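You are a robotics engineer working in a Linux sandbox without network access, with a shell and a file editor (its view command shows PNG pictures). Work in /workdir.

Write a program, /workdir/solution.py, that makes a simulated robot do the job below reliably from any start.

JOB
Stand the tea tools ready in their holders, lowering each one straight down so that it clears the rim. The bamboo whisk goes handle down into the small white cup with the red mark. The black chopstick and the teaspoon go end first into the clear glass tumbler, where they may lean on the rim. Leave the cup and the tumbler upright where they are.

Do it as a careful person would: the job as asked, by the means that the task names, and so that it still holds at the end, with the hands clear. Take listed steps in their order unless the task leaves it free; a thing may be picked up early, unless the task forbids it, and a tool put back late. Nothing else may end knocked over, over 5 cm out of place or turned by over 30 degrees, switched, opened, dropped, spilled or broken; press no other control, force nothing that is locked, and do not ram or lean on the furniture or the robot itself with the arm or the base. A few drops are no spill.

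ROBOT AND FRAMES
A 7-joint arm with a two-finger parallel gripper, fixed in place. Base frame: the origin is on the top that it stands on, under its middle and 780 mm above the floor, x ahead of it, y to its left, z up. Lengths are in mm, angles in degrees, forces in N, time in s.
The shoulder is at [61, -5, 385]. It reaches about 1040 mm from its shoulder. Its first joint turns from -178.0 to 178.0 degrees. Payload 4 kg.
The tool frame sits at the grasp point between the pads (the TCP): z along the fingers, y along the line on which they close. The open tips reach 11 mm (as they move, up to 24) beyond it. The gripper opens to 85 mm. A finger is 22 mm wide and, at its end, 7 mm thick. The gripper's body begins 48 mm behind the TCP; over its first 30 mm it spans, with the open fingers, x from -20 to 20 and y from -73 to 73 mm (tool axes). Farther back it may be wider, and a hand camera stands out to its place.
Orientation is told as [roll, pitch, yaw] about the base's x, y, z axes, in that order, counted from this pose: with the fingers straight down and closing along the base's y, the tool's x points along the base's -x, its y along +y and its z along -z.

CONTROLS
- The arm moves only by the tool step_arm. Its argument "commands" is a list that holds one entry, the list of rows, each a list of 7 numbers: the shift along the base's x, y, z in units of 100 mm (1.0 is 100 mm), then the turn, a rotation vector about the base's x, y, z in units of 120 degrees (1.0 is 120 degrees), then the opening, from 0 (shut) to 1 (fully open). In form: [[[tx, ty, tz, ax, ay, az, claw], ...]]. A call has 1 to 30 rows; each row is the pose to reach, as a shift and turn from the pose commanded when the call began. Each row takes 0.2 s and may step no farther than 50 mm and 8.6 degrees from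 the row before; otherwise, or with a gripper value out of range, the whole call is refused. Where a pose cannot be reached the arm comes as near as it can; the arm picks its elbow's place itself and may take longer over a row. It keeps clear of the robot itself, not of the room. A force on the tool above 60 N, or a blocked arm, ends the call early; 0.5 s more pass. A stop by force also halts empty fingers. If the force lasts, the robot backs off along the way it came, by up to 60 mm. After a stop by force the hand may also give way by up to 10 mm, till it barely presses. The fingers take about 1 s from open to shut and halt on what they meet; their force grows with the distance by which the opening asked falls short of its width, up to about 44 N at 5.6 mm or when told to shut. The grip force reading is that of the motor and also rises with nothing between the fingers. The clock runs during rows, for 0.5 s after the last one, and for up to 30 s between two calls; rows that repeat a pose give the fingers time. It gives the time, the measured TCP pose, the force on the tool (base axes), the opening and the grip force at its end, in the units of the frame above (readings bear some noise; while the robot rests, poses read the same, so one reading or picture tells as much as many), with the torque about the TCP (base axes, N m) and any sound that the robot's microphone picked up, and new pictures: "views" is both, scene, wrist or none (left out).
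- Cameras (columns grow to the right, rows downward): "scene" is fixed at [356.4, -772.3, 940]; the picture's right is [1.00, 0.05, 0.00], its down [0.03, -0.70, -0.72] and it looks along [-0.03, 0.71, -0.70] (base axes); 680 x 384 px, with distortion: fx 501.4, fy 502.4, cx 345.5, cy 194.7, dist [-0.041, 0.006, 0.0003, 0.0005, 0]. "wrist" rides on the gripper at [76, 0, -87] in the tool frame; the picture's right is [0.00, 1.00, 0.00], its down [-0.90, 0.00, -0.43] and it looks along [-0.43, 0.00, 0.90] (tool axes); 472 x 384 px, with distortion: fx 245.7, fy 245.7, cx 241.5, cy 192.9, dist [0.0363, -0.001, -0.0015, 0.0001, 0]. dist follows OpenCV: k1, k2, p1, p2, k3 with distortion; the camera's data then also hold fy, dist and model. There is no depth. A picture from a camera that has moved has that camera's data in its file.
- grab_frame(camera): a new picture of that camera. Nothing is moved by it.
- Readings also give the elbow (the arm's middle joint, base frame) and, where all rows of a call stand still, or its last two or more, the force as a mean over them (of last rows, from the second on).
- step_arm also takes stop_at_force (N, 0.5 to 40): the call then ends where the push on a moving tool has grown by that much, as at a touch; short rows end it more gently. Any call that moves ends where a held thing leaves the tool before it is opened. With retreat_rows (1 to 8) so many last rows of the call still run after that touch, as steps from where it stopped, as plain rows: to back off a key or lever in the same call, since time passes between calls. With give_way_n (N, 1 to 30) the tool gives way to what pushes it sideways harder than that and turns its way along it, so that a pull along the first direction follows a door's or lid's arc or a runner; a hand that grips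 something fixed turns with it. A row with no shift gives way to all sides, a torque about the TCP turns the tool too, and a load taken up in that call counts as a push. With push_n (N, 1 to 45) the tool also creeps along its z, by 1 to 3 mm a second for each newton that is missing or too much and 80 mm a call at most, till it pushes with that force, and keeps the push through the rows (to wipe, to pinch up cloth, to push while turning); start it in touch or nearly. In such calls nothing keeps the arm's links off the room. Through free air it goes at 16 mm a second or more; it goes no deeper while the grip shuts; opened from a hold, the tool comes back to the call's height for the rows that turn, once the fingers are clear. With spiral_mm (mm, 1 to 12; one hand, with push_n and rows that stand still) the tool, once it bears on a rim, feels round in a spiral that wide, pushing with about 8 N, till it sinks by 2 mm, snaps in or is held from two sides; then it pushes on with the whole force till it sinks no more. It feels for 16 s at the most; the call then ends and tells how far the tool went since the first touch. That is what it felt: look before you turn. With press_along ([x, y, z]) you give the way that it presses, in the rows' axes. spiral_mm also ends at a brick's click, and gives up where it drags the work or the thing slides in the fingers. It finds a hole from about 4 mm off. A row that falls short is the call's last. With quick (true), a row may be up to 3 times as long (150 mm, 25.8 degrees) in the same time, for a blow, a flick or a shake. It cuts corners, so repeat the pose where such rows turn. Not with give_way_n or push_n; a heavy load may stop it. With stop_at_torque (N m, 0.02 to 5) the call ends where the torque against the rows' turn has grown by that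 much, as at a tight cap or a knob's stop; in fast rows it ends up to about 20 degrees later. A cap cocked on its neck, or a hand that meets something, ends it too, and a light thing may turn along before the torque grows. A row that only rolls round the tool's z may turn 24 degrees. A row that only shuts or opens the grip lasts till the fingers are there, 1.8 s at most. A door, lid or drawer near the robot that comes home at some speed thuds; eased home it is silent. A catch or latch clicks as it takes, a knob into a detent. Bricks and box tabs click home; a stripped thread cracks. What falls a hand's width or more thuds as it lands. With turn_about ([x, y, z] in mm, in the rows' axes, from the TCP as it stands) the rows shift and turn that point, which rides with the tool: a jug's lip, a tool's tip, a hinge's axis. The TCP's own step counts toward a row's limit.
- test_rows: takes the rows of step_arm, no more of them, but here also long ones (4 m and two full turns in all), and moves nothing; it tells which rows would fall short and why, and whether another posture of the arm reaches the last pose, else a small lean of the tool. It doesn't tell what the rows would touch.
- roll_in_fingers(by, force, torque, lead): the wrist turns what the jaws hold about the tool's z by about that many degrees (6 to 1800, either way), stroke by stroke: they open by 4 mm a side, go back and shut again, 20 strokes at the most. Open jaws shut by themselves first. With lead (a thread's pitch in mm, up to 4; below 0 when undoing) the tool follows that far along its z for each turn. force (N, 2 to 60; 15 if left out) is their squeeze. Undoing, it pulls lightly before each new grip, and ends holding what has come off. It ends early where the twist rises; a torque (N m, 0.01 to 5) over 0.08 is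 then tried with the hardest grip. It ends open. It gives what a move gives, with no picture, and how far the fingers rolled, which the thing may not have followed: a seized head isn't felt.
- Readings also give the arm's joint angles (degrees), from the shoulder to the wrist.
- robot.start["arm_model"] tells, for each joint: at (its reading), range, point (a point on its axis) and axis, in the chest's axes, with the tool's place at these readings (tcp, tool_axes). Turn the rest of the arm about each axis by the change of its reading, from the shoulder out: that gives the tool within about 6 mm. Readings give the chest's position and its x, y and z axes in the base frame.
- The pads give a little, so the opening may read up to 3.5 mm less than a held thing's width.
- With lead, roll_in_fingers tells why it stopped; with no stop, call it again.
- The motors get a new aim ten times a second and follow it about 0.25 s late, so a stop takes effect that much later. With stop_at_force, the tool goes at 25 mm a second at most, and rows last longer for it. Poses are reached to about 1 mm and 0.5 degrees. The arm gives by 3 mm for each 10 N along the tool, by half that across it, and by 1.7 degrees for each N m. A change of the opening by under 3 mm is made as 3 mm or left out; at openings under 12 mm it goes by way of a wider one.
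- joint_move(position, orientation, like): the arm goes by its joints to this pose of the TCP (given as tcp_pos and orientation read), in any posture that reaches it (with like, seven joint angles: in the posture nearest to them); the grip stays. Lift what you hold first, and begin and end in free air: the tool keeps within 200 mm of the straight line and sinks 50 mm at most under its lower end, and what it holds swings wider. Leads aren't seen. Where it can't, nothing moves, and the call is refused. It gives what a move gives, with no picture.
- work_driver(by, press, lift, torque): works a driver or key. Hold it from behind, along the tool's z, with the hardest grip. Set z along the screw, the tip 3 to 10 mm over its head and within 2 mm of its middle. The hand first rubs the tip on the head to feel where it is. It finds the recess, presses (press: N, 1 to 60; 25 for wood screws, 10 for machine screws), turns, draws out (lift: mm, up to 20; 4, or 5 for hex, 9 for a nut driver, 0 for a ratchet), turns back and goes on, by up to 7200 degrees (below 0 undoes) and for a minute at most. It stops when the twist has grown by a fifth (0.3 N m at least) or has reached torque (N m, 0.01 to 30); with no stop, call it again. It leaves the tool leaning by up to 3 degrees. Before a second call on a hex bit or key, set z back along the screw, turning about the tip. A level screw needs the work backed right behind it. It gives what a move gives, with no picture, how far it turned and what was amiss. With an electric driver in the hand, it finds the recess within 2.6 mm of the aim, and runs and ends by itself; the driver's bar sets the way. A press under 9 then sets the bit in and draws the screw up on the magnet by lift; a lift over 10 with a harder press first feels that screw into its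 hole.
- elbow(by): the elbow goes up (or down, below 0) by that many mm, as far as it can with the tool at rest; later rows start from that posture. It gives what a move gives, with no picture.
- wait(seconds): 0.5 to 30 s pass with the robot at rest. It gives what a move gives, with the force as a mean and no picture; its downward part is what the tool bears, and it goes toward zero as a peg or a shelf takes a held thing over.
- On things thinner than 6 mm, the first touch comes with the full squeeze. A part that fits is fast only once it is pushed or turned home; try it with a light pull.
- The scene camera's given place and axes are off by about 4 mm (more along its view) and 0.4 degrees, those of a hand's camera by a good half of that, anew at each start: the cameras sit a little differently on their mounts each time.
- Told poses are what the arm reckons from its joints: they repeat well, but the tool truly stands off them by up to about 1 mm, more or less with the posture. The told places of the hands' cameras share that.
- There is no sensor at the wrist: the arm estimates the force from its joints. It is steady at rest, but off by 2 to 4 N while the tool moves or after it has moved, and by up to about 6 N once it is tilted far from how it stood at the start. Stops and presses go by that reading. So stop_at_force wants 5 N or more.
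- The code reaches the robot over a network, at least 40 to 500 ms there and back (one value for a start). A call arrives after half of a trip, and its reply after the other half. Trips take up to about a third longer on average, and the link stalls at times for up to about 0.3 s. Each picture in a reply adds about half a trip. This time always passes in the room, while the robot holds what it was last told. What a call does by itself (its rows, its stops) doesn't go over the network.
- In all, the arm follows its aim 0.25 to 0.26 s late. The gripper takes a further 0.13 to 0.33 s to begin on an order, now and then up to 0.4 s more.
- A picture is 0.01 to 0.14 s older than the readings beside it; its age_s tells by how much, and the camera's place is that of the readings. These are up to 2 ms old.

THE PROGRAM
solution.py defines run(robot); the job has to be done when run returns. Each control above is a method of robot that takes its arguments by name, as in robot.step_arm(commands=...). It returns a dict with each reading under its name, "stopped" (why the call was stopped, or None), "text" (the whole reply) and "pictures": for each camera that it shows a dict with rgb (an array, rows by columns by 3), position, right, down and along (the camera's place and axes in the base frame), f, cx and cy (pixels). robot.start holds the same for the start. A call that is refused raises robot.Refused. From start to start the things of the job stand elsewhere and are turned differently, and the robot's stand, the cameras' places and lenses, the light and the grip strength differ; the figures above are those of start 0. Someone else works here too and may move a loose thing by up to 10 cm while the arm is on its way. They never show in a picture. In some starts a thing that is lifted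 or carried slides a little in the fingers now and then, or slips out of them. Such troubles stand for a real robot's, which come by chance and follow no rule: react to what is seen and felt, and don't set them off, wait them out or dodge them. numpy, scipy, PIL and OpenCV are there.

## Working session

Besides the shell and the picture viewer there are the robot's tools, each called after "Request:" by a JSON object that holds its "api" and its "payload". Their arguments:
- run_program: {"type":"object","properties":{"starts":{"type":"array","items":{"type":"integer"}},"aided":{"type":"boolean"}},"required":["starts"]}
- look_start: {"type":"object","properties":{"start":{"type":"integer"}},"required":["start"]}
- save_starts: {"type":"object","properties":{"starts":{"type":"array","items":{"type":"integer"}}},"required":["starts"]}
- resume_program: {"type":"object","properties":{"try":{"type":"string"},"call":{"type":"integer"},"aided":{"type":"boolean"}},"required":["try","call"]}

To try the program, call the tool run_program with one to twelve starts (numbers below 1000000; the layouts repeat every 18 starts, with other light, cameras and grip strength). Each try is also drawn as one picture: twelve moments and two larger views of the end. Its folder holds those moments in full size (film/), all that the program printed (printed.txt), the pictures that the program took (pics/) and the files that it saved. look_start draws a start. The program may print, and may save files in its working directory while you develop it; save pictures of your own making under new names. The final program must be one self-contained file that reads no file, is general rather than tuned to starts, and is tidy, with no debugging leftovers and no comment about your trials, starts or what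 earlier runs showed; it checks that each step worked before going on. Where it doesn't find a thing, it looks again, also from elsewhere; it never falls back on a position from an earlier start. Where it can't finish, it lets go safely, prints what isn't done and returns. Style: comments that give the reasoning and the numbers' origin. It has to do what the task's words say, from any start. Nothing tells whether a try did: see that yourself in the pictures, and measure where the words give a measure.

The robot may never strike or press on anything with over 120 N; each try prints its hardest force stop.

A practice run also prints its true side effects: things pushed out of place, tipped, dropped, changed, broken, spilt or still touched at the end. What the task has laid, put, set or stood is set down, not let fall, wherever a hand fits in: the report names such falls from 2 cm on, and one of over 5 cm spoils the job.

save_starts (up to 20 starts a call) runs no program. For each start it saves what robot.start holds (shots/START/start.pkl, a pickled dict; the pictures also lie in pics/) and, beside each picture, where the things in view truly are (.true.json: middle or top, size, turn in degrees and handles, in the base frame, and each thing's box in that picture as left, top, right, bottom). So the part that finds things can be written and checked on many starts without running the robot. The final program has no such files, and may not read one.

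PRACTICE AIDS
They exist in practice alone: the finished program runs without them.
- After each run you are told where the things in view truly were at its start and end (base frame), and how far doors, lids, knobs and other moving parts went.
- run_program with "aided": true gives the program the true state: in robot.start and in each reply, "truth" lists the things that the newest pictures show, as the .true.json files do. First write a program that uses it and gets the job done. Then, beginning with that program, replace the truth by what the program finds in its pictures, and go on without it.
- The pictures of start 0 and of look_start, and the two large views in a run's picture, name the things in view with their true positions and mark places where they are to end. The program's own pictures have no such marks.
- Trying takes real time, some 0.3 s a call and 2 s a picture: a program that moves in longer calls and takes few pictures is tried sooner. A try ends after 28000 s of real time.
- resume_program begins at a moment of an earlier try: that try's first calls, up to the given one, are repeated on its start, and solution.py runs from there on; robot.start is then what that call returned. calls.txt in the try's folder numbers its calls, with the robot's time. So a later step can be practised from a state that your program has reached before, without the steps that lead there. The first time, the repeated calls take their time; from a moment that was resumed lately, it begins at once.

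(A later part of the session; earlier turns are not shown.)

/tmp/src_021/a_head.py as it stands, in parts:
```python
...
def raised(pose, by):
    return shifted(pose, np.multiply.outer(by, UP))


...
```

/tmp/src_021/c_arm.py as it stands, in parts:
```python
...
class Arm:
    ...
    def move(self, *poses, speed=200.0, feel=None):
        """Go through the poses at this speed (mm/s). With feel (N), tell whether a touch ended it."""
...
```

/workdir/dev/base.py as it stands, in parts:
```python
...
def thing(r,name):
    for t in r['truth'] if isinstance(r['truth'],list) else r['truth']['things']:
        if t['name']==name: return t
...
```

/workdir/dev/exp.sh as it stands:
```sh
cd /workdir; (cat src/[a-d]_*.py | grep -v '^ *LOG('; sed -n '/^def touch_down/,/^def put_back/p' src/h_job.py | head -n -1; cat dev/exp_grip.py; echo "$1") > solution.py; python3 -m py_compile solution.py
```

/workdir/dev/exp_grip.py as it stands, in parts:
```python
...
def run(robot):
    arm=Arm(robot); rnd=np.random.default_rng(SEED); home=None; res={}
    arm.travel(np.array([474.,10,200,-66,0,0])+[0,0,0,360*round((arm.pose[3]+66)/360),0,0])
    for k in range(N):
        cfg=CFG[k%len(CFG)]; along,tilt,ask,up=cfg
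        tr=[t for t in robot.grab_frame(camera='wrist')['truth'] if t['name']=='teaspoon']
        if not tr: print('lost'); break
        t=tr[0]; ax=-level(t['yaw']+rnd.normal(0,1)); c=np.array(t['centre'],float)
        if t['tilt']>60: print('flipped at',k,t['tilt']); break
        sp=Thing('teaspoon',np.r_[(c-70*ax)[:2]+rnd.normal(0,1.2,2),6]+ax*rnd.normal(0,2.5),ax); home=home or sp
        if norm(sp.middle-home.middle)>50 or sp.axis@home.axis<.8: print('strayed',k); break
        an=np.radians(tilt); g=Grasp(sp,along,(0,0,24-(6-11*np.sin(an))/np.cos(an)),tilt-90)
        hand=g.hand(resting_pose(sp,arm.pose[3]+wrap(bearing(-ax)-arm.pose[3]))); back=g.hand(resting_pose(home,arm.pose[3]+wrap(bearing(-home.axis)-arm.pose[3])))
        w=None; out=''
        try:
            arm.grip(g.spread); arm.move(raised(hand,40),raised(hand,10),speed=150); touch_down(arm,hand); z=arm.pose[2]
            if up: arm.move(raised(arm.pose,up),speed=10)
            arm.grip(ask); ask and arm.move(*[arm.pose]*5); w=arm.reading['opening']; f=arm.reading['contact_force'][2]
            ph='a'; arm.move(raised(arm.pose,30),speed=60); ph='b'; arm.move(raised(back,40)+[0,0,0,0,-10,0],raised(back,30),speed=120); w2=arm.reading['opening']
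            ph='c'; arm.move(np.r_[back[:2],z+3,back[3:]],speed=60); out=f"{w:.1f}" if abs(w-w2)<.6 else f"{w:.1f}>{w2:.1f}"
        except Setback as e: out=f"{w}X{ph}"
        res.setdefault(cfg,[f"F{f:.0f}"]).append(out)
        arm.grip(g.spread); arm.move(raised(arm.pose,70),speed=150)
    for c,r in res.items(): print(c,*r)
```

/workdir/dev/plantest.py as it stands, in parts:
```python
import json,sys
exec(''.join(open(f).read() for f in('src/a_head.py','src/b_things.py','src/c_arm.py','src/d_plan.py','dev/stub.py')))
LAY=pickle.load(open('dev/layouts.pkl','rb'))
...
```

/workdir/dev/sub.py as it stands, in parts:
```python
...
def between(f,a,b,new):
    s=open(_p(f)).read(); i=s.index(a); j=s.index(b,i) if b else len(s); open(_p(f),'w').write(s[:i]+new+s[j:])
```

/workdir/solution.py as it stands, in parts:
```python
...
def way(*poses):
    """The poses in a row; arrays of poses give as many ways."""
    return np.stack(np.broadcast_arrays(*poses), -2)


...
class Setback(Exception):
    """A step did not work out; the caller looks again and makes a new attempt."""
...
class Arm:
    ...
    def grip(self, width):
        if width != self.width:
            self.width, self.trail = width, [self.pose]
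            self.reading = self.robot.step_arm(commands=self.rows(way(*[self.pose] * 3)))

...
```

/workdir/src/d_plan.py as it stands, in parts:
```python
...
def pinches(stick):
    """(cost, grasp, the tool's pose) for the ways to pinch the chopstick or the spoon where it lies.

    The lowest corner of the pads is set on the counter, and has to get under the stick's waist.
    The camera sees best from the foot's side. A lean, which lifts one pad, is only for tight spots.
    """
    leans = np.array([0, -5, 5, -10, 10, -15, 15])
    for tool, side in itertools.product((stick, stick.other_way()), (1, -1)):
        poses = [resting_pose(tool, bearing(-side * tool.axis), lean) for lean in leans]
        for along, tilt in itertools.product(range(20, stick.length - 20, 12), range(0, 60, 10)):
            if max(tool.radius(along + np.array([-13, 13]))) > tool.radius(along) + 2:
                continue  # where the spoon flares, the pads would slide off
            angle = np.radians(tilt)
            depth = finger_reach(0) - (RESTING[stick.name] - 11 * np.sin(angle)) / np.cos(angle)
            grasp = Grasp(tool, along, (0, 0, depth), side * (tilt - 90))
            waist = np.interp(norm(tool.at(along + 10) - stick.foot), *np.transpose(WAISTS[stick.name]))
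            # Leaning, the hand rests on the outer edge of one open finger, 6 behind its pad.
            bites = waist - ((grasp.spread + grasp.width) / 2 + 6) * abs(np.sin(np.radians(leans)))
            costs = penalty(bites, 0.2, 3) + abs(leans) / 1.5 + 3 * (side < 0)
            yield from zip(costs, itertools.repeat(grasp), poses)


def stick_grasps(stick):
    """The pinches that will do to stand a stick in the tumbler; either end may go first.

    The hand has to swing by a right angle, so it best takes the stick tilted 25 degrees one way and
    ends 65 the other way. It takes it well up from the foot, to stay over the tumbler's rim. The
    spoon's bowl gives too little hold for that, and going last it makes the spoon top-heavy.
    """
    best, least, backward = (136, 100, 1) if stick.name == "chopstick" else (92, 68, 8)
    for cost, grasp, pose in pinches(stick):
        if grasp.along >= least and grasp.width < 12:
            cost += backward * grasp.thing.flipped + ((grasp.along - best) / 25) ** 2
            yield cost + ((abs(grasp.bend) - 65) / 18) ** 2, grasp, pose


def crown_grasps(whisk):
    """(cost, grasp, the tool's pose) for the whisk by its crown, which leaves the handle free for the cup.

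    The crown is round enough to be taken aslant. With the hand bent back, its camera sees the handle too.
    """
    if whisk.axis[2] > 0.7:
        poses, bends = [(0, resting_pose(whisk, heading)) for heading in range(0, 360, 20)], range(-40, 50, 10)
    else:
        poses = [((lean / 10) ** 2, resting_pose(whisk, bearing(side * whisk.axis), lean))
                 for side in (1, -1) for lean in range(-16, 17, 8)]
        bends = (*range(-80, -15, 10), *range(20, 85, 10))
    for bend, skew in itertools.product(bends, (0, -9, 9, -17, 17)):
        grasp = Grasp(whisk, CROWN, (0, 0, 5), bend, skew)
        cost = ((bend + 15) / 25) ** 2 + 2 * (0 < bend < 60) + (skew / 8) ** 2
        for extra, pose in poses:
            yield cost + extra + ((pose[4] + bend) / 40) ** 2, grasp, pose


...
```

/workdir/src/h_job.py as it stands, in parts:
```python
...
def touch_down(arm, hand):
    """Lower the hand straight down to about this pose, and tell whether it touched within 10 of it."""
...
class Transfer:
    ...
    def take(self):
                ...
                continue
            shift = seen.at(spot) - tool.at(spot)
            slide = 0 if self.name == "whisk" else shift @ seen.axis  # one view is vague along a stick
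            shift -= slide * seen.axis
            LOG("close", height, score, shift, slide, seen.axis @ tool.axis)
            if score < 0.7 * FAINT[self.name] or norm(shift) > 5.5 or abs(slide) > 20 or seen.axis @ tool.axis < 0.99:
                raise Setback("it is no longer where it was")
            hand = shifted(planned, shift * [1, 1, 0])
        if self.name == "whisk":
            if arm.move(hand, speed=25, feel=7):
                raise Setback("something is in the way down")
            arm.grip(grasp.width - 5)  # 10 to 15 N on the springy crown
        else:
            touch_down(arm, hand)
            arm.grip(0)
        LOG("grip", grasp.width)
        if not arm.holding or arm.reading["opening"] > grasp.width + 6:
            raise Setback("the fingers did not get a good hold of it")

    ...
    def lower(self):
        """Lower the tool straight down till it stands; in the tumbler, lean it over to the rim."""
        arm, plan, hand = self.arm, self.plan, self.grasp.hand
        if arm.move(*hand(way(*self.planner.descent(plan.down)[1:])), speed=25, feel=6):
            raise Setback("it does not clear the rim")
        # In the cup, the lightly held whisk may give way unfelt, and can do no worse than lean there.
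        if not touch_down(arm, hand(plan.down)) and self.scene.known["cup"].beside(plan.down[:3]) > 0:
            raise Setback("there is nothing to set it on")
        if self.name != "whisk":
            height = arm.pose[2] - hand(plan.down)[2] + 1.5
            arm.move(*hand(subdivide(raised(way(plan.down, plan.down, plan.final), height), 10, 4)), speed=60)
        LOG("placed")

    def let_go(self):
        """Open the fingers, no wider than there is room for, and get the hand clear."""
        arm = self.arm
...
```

```bash
cd /workdir; python3 - <<'E'
s=open('dev/exp_grip.py').read()
s=s.replace("arm.move(raised(arm.pose,30),speed=60); ph='b'; arm.move(raised(back,40)+[0,0,0,0,-10,0],raised(back,30),speed=120)","arm.move(raised(arm.pose,2),speed=25); ph='b'").replace("z+3,","z+2,")
open('dev/exp_grip.py','w').write(s)
E
sh dev/exp.sh "SEED=3; N=60; CFG=[(26,0,0,0),(26,0,26,0),(26,20,0,0),(26,20,26,0),(20,0,0,0)]"
```

```text
(no output)
```

Request:
{"api": "resume_program", "payload": {"try": "026_start212", "call": 208, "aided": true}}

```text
start 212: the program ran to its end; ended at 1315 s after 951 calls; force stops 0; side effects: none; picture: runs/030_start212/film.png
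truly, at the start (base frame, mm): bamboo whisk middle [499.0, 81.0, 54.0], turned -126.0 degrees; sake cup top [672.0, 269.0, 5.0], turned 163.0 degrees; teaspoon middle [474.0, -23.0, 7.0], turned -66.0 degrees; tumbler top [390.0, -153.0, 12.0], turned -132.0 degrees; chopstick middle [339.0, -28.0, 4.0], turned -135.0 degrees; steel mixing bowl middle [578.0, -266.0, 49.0], turned -135.0 degrees; tumbler middle [390.0, -153.0, 46.0], turned -132.0 degrees; small dish middle [633.0, -33.0, 12.0], turned -65.0 degrees; small dish middle [698.0, -96.0, 12.0], turned -135.0 degrees; plastic cup middle [574.0, 175.0, 146.0], turned -135.0 degrees; plastic glove middle [390.0, -473.0, 1.0], its own corners [[354.0, -334.0, 0.0], [237.0, -448.0, 1.0], [411.0, -614.0, 6.0], [544.0, -462.0, 6.0]], 100% lying open; plastic glove middle [383.0, -472.0, 0.0], its own corners [[289.0, -340.0, 0.0], [223.0, -484.0, 1.0], [421.0, -616.0, 0.0], [548.0, -442.0, 0.0]], 100% lying open; plastic cup middle [574.0, 175.0, 141.0], turned -135.0 degrees; plastic cup middle [574.0, 175.0, 136.0], turned -135.0 degrees; plastic cup middle [574.0, 175.0, 131.0], turned -135.0 degrees; plastic cup middle [574.0, 175.0, 126.0], turned -135.0 degrees
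truly, at the end (base frame, mm): bamboo whisk middle [670.0, 272.0, 59.0], turned -117.0 degrees; sake cup top [672.0, 269.0, 5.0], turned 163.0 degrees; teaspoon middle [471.0, -20.0, 7.0], turned -64.0 degrees; tumbler top [390.0, -153.0, 12.0], turned -132.0 degrees; chopstick middle [354.0, -133.0, 102.0], turned -30.0 degrees; tumbler middle [390.0, -153.0, 46.0], turned -132.0 degrees; small dish middle [633.0, -33.0, 12.0], turned -65.0 degrees; steel mixing bowl middle [578.0, -266.0, 49.0], turned -135.0 degrees; small dish middle [698.0, -96.0, 12.0], turned -135.0 degrees; tea bowl middle [685.0, 69.0, 30.0], turned -135.0 degrees; plastic cup middle [574.0, 175.0, 116.0], turned -135.0 degrees; plastic cup middle [574.0, 175.0, 111.0], turned -135.0 degrees; plastic cup middle [574.0, 175.0, 121.0], turned -135.0 degrees; plastic cup middle [574.0, 175.0, 106.0], turned -135.0 degrees; plastic cup middle [574.0, 175.0, 126.0], turned -135.0 degrees; plastic cup middle [574.0, 175.0, 101.0], turned -135.0 degrees
(26, 0, 0, 0) F2 28.3 28.3 28.3 27.9 27.9 27.9 27.9 27.9 27.9 28.3 27.9 27.9
(26, 0, 26, 0) F2 28.3 28.3 28.3 27.9 27.9 27.9 27.9 27.9 27.9 28.3 27.9 27.9
(26, 20, 0, 0) F1 27.9 28.3 28.3 27.9 27.9 28.3 27.9 28.3 27.5 27.9 27.9 27.9
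(26, 20, 26, 0) F3 27.9 28.3 28.3 27.9 27.9 27.9 27.5Xc 27.9 28.3 27.9 28.3 27.9
(20, 0, 0, 0) F1 27.9 28.3 27.9 27.9 27.9 27.9 27.9 27.9 28.3 27.9 28.3 27.9
```

```bash
cd /workdir; export OMP_NUM_THREADS=1 OPENBLAS_NUM_THREADS=1; cat > /tmp/ed.py <<'E'
import sys; sys.path.insert(0,'dev'); from sub import *
f='src/h_job.py'
sub(f,'''        if self.name == "whisk":
            if arm.move(hand, speed=25, feel=7):
                raise Setback("something is in the way down")
            arm.grip(grasp.width - 5)  # 10 to 15 N on the springy crown
        else:
            touch_down(arm, hand)
            arm.grip(0)
''','''        if self.name != "whisk":
            touch_down(arm, hand)
        elif arm.move(hand, speed=25, feel=7):
            raise Setback("something is in the way down")
        # Thin stems take the full squeeze. At 5 short of its width, the springy crown gets 10 to 15 N.
        arm.grip(0 if grasp.width < 12 else grasp.width - 5)
''')
f='src/d_plan.py'
sub(f,'range(20, stick.length - 20, 12)','range(26, stick.length - 20, 12)')
between(f,'def stick_grasps(','def crown_grasps(','''def stick_grasps(stick):
    """The pinches that will do to stand a stick in the tumbler; either end may go first.

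    The hand has to swing by a right angle, so it best takes the stick tilted 25 degrees one way and
    ends 65 the other way. It takes it well up from the foot, to stay over the tumbler's rim, but not
    by the flat end of the spoon's handle, which rolls over between the pads. Bowl up, the spoon is top-heavy.
    """
    least, best, most, backward = (100, 136, 185, 1) if stick.name == "chopstick" else (68, 92, 100, 8)
    for cost, grasp, pose in pinches(stick):
        if least < grasp.along < most:
            cost += backward * grasp.thing.flipped + ((grasp.along - best) / 25) ** 2
            yield cost + ((abs(grasp.bend) - 65) / 18) ** 2, grasp, pose


''')
E
python3 /tmp/ed.py; cp dev/final_021.py solution.py; sh dev/pt.sh; cat dev/o1.txt dev/o2.txt | grep -v -e Warn -e "if not quiet" | grep teasp; cat dev/o[12].txt | grep " chopstick " | cut -c1-50 | xargs -n 22; awk 'length>120' src/*.py
```

```text
whisk 0 0 3 9 3 3 3 7 8 5 3 3 2 18 4 2 6 6
chopstick 2 2 3 2 4 3 2 2 4 2 2 3 3 3 2 2 4 2
teaspoon 13 13 11 9 8 7 7 13 8 8 9 8 8 17 6 8 13 13
 0 teaspoon  flip 0 along  98 pick [-135   10    0] gap 25 room 44 | cost 13.5 h -120 off 17 toolgap 10 lean 0>60 top 116 gap 25,9,9 room 19 t 1.5
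 1 teaspoon  flip 0 along  98 pick [-37  10   0] gap 25 room 16 | cost 13.3 h -120 off 17 toolgap 10 lean 0>60 top 116 gap 25,9,9 room 16 t 2.4
 2 teaspoon  flip 0 along  98 pick [-10 -20   0] gap 25 room 36 | cost 11.4 h 90 off 17 toolgap 10 lean 0>-5 top 136 gap 25,15,15 room 14 t 3.6
 3 teaspoon  DRAG flip 1 along  38 pick [482 -66  25 -58  40   0] gap 22 by [42. 79.] cst 15.8 t 9.6 direct 20.5
 3 teaspoon  flip 0 along  98 pick [122  20   0] gap 18 room 43 | cost 9.7 h 45 off 17 toolgap 7 lean 0>19 top 136 gap 25,15,15 room 19 t 1.5
 4 teaspoon  flip 0 along  98 pick [-180   20    0] gap 23 room 39 | cost 8.3 h -150 off 17 toolgap 10 lean 0>-163 top 136 gap 25,15,15 room 27 t 1.7
 5 teaspoon  DRAG flip 0 along  26 pick [ 457 -143   24  -45    0    0] gap 8 by [ 35. 130.] cst 20.8 t 12.0 direct 46.4
 5 teaspoon  flip 0 along  98 pick [-45  20   0] gap 25 room 14 | cost 7.6 h -120 off 17 toolgap 10 lean 0>158 top 116 gap 25,15,15 room 14 t 2.3
 6 teaspoon  DRAG flip 1 along  26 pick [383 -44  24 138   0   0] gap 15 by [60. 67.] cst 15.8 t 15.1 direct 18.8
 6 teaspoon  flip 0 along  98 pick [-42  20   0] gap 25 room 14 | cost 7.6 h -120 off 17 toolgap 10 lean 0>158 top 116 gap 25,15,15 room 14 t 3.0
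 7 teaspoon  flip 0 along  98 pick [-135   10    0] gap 25 room 44 | cost 13.5 h -120 off 17 toolgap 10 lean 0>60 top 136 gap 25,9,9 room 23 t 2.3
 8 teaspoon  flip 0 along  98 pick [-135   20    0] gap 23 room 40 | cost 8.3 h -120 off 17 toolgap 9 lean 0>158 top 136 gap 25,15,15 room 25 t 2.1
 9 teaspoon  flip 0 along  98 pick [-122   20    0] gap 18 room 41 | cost 8.3 h -120 off 17 toolgap 10 lean 0>158 top 136 gap 25,15,15 room 26 t 1.5
10 teaspoon  DRAG flip 0 along  62 pick [532  -8  26  44  10   0] gap 25 by [-11.  44.] cst 15.4 t 9.6 direct 15.6
10 teaspoon  flip 0 along  98 pick [44 20  0] gap 21 room 23 | cost 9.0 h -120 off 17 toolgap 10 lean 0>158 top 116 gap 25,15,15 room 18 t 1.9
11 teaspoon  flip 0 along  98 pick [-117   20    0] gap 25 room 36 | cost 8.0 h -120 off 17 toolgap 9 lean 0>158 top 136 gap 25,15,15 room 26 t 1.6
12 teaspoon  flip 0 along  98 pick [-122   40    0] gap 13 room 32 | cost 8.8 h -90 off 17 toolgap 10 lean 10>90 top 136 gap 25,19,13 room 29 t 1.2
13 teaspoon  flip 0 along  98 pick [155  10   0] gap 25 room 34 | cost 17.8 h 120 off 17 toolgap 9 lean 0>-60 top 136 gap 25,9,9 room 32 t 8.8
14 teaspoon  flip 0 along  98 pick [-66  30   0] gap 25 room 22 | cost 6.5 h -120 off 17 toolgap 10 lean 0>125 top 116 gap 25,18,18 room 22 t 3.0
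15 teaspoon  flip 0 along  98 pick [-135   20    0] gap 23 room 40 | cost 8.3 h -120 off 17 toolgap 10 lean 0>158 top 136 gap 25,15,15 room 20 t 2.2
16 teaspoon  flip 0 along  98 pick [-24  10   0] gap 25 room 13 | cost 13.7 h -120 off 17 toolgap 10 lean 0>60 top 116 gap 25,9,9 room 13 t 2.5
17 teaspoon  flip 0 along  98 pick [-135   10    0] gap 25 room 44 | cost 13.3 h -120 off 17 toolgap 10 lean 0>60 top 116 gap 25,9,9 room 21 t 1.7
0 chopstick flip 0 along 134 pick [-135 20 0 1 chopstick flip 0 along 134 pick [-135 20 0 2 chopstick
flip 0 along 122 pick [-135 30 0 3 chopstick flip 0 along 134 pick [-130 20 0 4 chopstick flip 0
along 146 pick [78 30 0] gap 5 chopstick flip 0 along 158 pick [-135 30 0 6 chopstick flip 0 along
146 pick [-142 20 0 7 chopstick flip 0 along 134 pick [-135 30 0 8 chopstick flip 1 along 134 pick
[-142 20 0 9 chopstick flip 0 along 134 pick [-135 20 0 10 chopstick flip 0 along 134 pick [-131 20
0 11 chopstick flip 1 along 134 pick [-125 20 0 12 chopstick flip 0 along 158 pick [-132 30 0 13
chopstick flip 1 along 134 pick [135 20 0] g 14 chopstick flip 0 along 134 pick [-135 20 0 15 chopstick
flip 0 along 134 pick [-135 20 0 16 chopstick flip 0 along 122 pick [-135 20 0 17 chopstick flip 0
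along 134 pick [-135 30 0
```

```bash
cd /workdir && sh dev/build.sh && wc -l solution.py src/*.py && cat dev/build.sh dev/sum.sh
```

```text
1677 solution.py
  1677 solution.py
   117 src/a_head.py
   106 src/b_things.py
   188 src/c_arm.py
   461 src/d_plan.py
   396 src/e_see.py
   194 src/g_look.py
   171 src/h_job.py
  3310 total
cd /workdir
if [ "$1" = final ]; then cat src/[a-z]_*.py | grep -v '^ *LOG(' > solution.py; else cat src/[a-z]_*.py dev/logtail.py > solution.py; fi
python3 -m py_compile solution.py && wc -l solution.py
# sum.sh run : one line per start with the notable events
for d in /workdir/runs/$(printf %03d $1)_start*; do echo "${d##*start}: $(awk '$3=="look"&&$4!="cup"&&$4!="tumbler"{printf "%s%s ",substr($4,1,1),substr($5,2)} $3=="plan"{printf "[%s P%d] ",$1,$5} $3=="touch"{printf "t%d ",$4} $3=="held"{printf "H%s ",$11} $3=="survey"{printf "S "} $3=="SETBACK"{printf "!%s:%s_%s_%s_%s_%s ",$1,$5,$6,$7,$8,$9}' $d/notes.txt)"; done
```

```bash
cd /workdir && cat src/h_job.py
```

```text
# ---------------------------------------------------------------- the job

ATTEMPTS = 8  # moves for one tool; an upturned whisk alone may need three


def touch_down(arm, hand):
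    """Lower the hand straight down to about this pose, and tell whether it touched within 10 of it."""
    if not arm.move(raised(hand, 10), speed=25, feel=7):
        # A stop takes effect 0.25 s late, so at this speed it presses about 3 N harder than asked.
        if not arm.move(raised(hand, -9), speed=5, feel=5):
            return False
    if arm.pose[2] > hand[2] + 15:
        raise Setback("something is in the way down")
    LOG("touch", arm.pose[2] - hand[2])
    arm.move(raised(arm.pose, 0.5), speed=10)
    return True


def put_back(arm):
    """Set what is held down where it came from. It may have slid and hang low, so the way back is higher."""
    first, *passed = arm.trail
    back = way(*passed[::-1], first)
    with suppress(Setback):
        arm.move(*raised(back, np.minimum(back[:, 2].max() + 10 - back[:, 2], 40)), speed=100)
    with suppress(Setback):
        touch_down(arm, raised(arm.pose, first[2] - arm.pose[2]))


class Transfer:
    """One move of a tool: into its holder or, if it lies badly for that, to where it can be gripped anew."""

    def __init__(self, planner, plan):
        self.arm, self.scene, self.name = planner.arm, planner.scene, planner.tool.name
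        self.planner, self.plan = planner, plan

    @property
    def grasp(self):
        return self.plan.grasp

    def carry_out(self):
        LOG("plan", self.plan)
        try:
            self.take()
            try:
                if self.plan.dragged:
                    self.drag()
                else:
                    self.bring()
                    self.lower()
            except Exception:  # whatever went wrong, the tool is not let go in mid-air
                if self.arm.holding:
                    put_back(self.arm)
                raise
            finally:
                self.scene.known[self.name] = self.grasp.held(self.arm.pose)
        finally:
            self.let_go()

    def take(self):
        """Come down on the tool and grip it. On the way, see that it is still there, and true up the aim."""
        arm, grasp = self.arm, self.grasp
        hand = planned = grasp.hand(self.plan.route[0])
        tool = self.planner.tool
        spot = norm(grasp.thing.at(grasp.along) - tool.foot)
        arm.travel(planned)
        arm.grip(grasp.spread)
        for height in (100, 45):
            arm.move(raised(hand, height), speed=120)
            view = self.scene.view()
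            score, seen = refined([view], tool, leash=150)
            if score < FAINT[self.name] and self.scene.hides(tool, view.eye):
                continue
            shift = seen.at(spot) - tool.at(spot)
            slide = 0 if self.name == "whisk" else shift @ seen.axis  # one view is vague along a stick
            shift -= slide * seen.axis
            LOG("close", height, score, shift, slide, seen.axis @ tool.axis)
            if score < 0.7 * FAINT[self.name] or norm(shift) > 5.5 or abs(slide) > 20 or seen.axis @ tool.axis < 0.99:
                raise Setback("it is no longer where it was")
            hand = shifted(planned, shift * [1, 1, 0])
        if self.name != "whisk":
            touch_down(arm, hand)
        elif arm.move(hand, speed=25, feel=7):
            raise Setback("something is in the way down")
        # Thin stems take the full squeeze. At 5 short of its width, the springy crown gets 10 to 15 N.
        arm.grip(0 if grasp.width < 12 else grasp.width - 5)
        LOG("grip", grasp.width)
        if not arm.holding or arm.reading["opening"] > grasp.width + 6:
            raise Setback("the fingers did not get a good hold of it")

    def drag(self):
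        """Draw the tool out into the open, with the fingers just clear of the counter."""
        low = raised(self.arm.pose, 2)
        self.arm.move(low, low + self.plan.down - self.plan.route[0], speed=25, feel=7)

    def bring(self):
        """Carry the tool to over its place. The cup is narrow, so there a whisk that has slid is set right."""
        arm = self.arm
        arm.move(self.grasp.hand(self.plan.route[1]), speed=60)
        for _ in range(4):
            arm.move(*self.grasp.hand(self.plan.route[1:]), speed=120)
            LOG("above")
            if not arm.holding:
                raise Setback("it slipped out")
            if not self.grasp.by_crown:
                return
            meant = self.grasp.held(arm.pose)
            seen = whisk_in_hand(self.scene.view(), meant, arm.pose)
            LOG("held", meant, 0.0, seen, seen.foot - meant.foot)
            if norm((seen.foot - meant.foot)[:2]) < 6 and norm(seen.axis[:2]) < 0.09:  # half the cup's play; 5 degrees
                return
            self.plan = self.planner.onward(self.grasp.as_seen(seen, arm.pose))
        raise Setback("it does not stay upright in the fingers")

    def lower(self):
        """Lower the tool straight down till it stands; in the tumbler, lean it over to the rim."""
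        arm, plan, hand = self.arm, self.plan, self.grasp.hand
        if arm.move(*hand(way(*self.planner.descent(plan.down)[1:])), speed=25, feel=6):
            raise Setback("it does not clear the rim")
        # In the cup, the lightly held whisk may give way unfelt, and can do no worse than lean there.
        if not touch_down(arm, hand(plan.down)) and self.scene.known["cup"].beside(plan.down[:3]) > 0:
            raise Setback("there is nothing to set it on")
        if self.name != "whisk":
            height = arm.pose[2] - hand(plan.down)[2] + 1.5
            arm.move(*hand(subdivide(raised(way(plan.down, plan.down, plan.final), height), 10, 4)), speed=60)
        LOG("placed")

    def let_go(self):
        """Open the fingers, no wider than there is room for, and get the hand clear."""
        arm = self.arm
        arm.grip(self.grasp.spread)
        LOG("open")
        if self.grasp.held(arm.pose).stands_in(self.planner.holder):
            with suppress(Setback):
                arm.move(*self.grasp.leaving(arm.pose)[1:], speed=100)
        arm.move(overhead(arm.pose), speed=100)
        arm.grip(OPEN)  # wide open, the fingers hide least of the picture


def stand(arm, scene, name):
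    """Work on one tool till a look shows it in its holder. Either may have been moved, so both are found anew."""
    tried = Counter()
    while True:
        holder, tool = scene.locate(HOLDERS[name]), scene.locate(name)
        if tool.stands_in(holder):
            return
        if tried.total() == ATTEMPTS:
            raise Setback(f"{ATTEMPTS} attempts did not get it there")
        arm.raise_elbow()
        planner = Planner(arm, scene, tool, holder, tried)
        plan = planner.plan()
        tried[plan.grasp.kind] += 1
        try:
            Transfer(planner, plan).carry_out()
        except Setback as setback:
            print(f"The {name} needs another attempt: {setback}.")


def run(robot):
    arm = Arm(robot)
    scene = Scene(arm)
    reports = {}
    # Work on a later tool may upset an earlier one, so a second round looks at each again.
    for name in [*HOLDERS] * 2:
        try:
            if not scene.known:
                scene.survey()
            stand(arm, scene, name)
            reports[name] = f"The {name} stands in the {HOLDERS[name]}."
        except Exception as trouble:  # whatever went wrong with this tool, the others can still be done
            reports[name] = f"NOT DONE: the {name} is not known to stand in the {HOLDERS[name]}: {trouble}."
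    print(*reports.values(), sep="\n")
```

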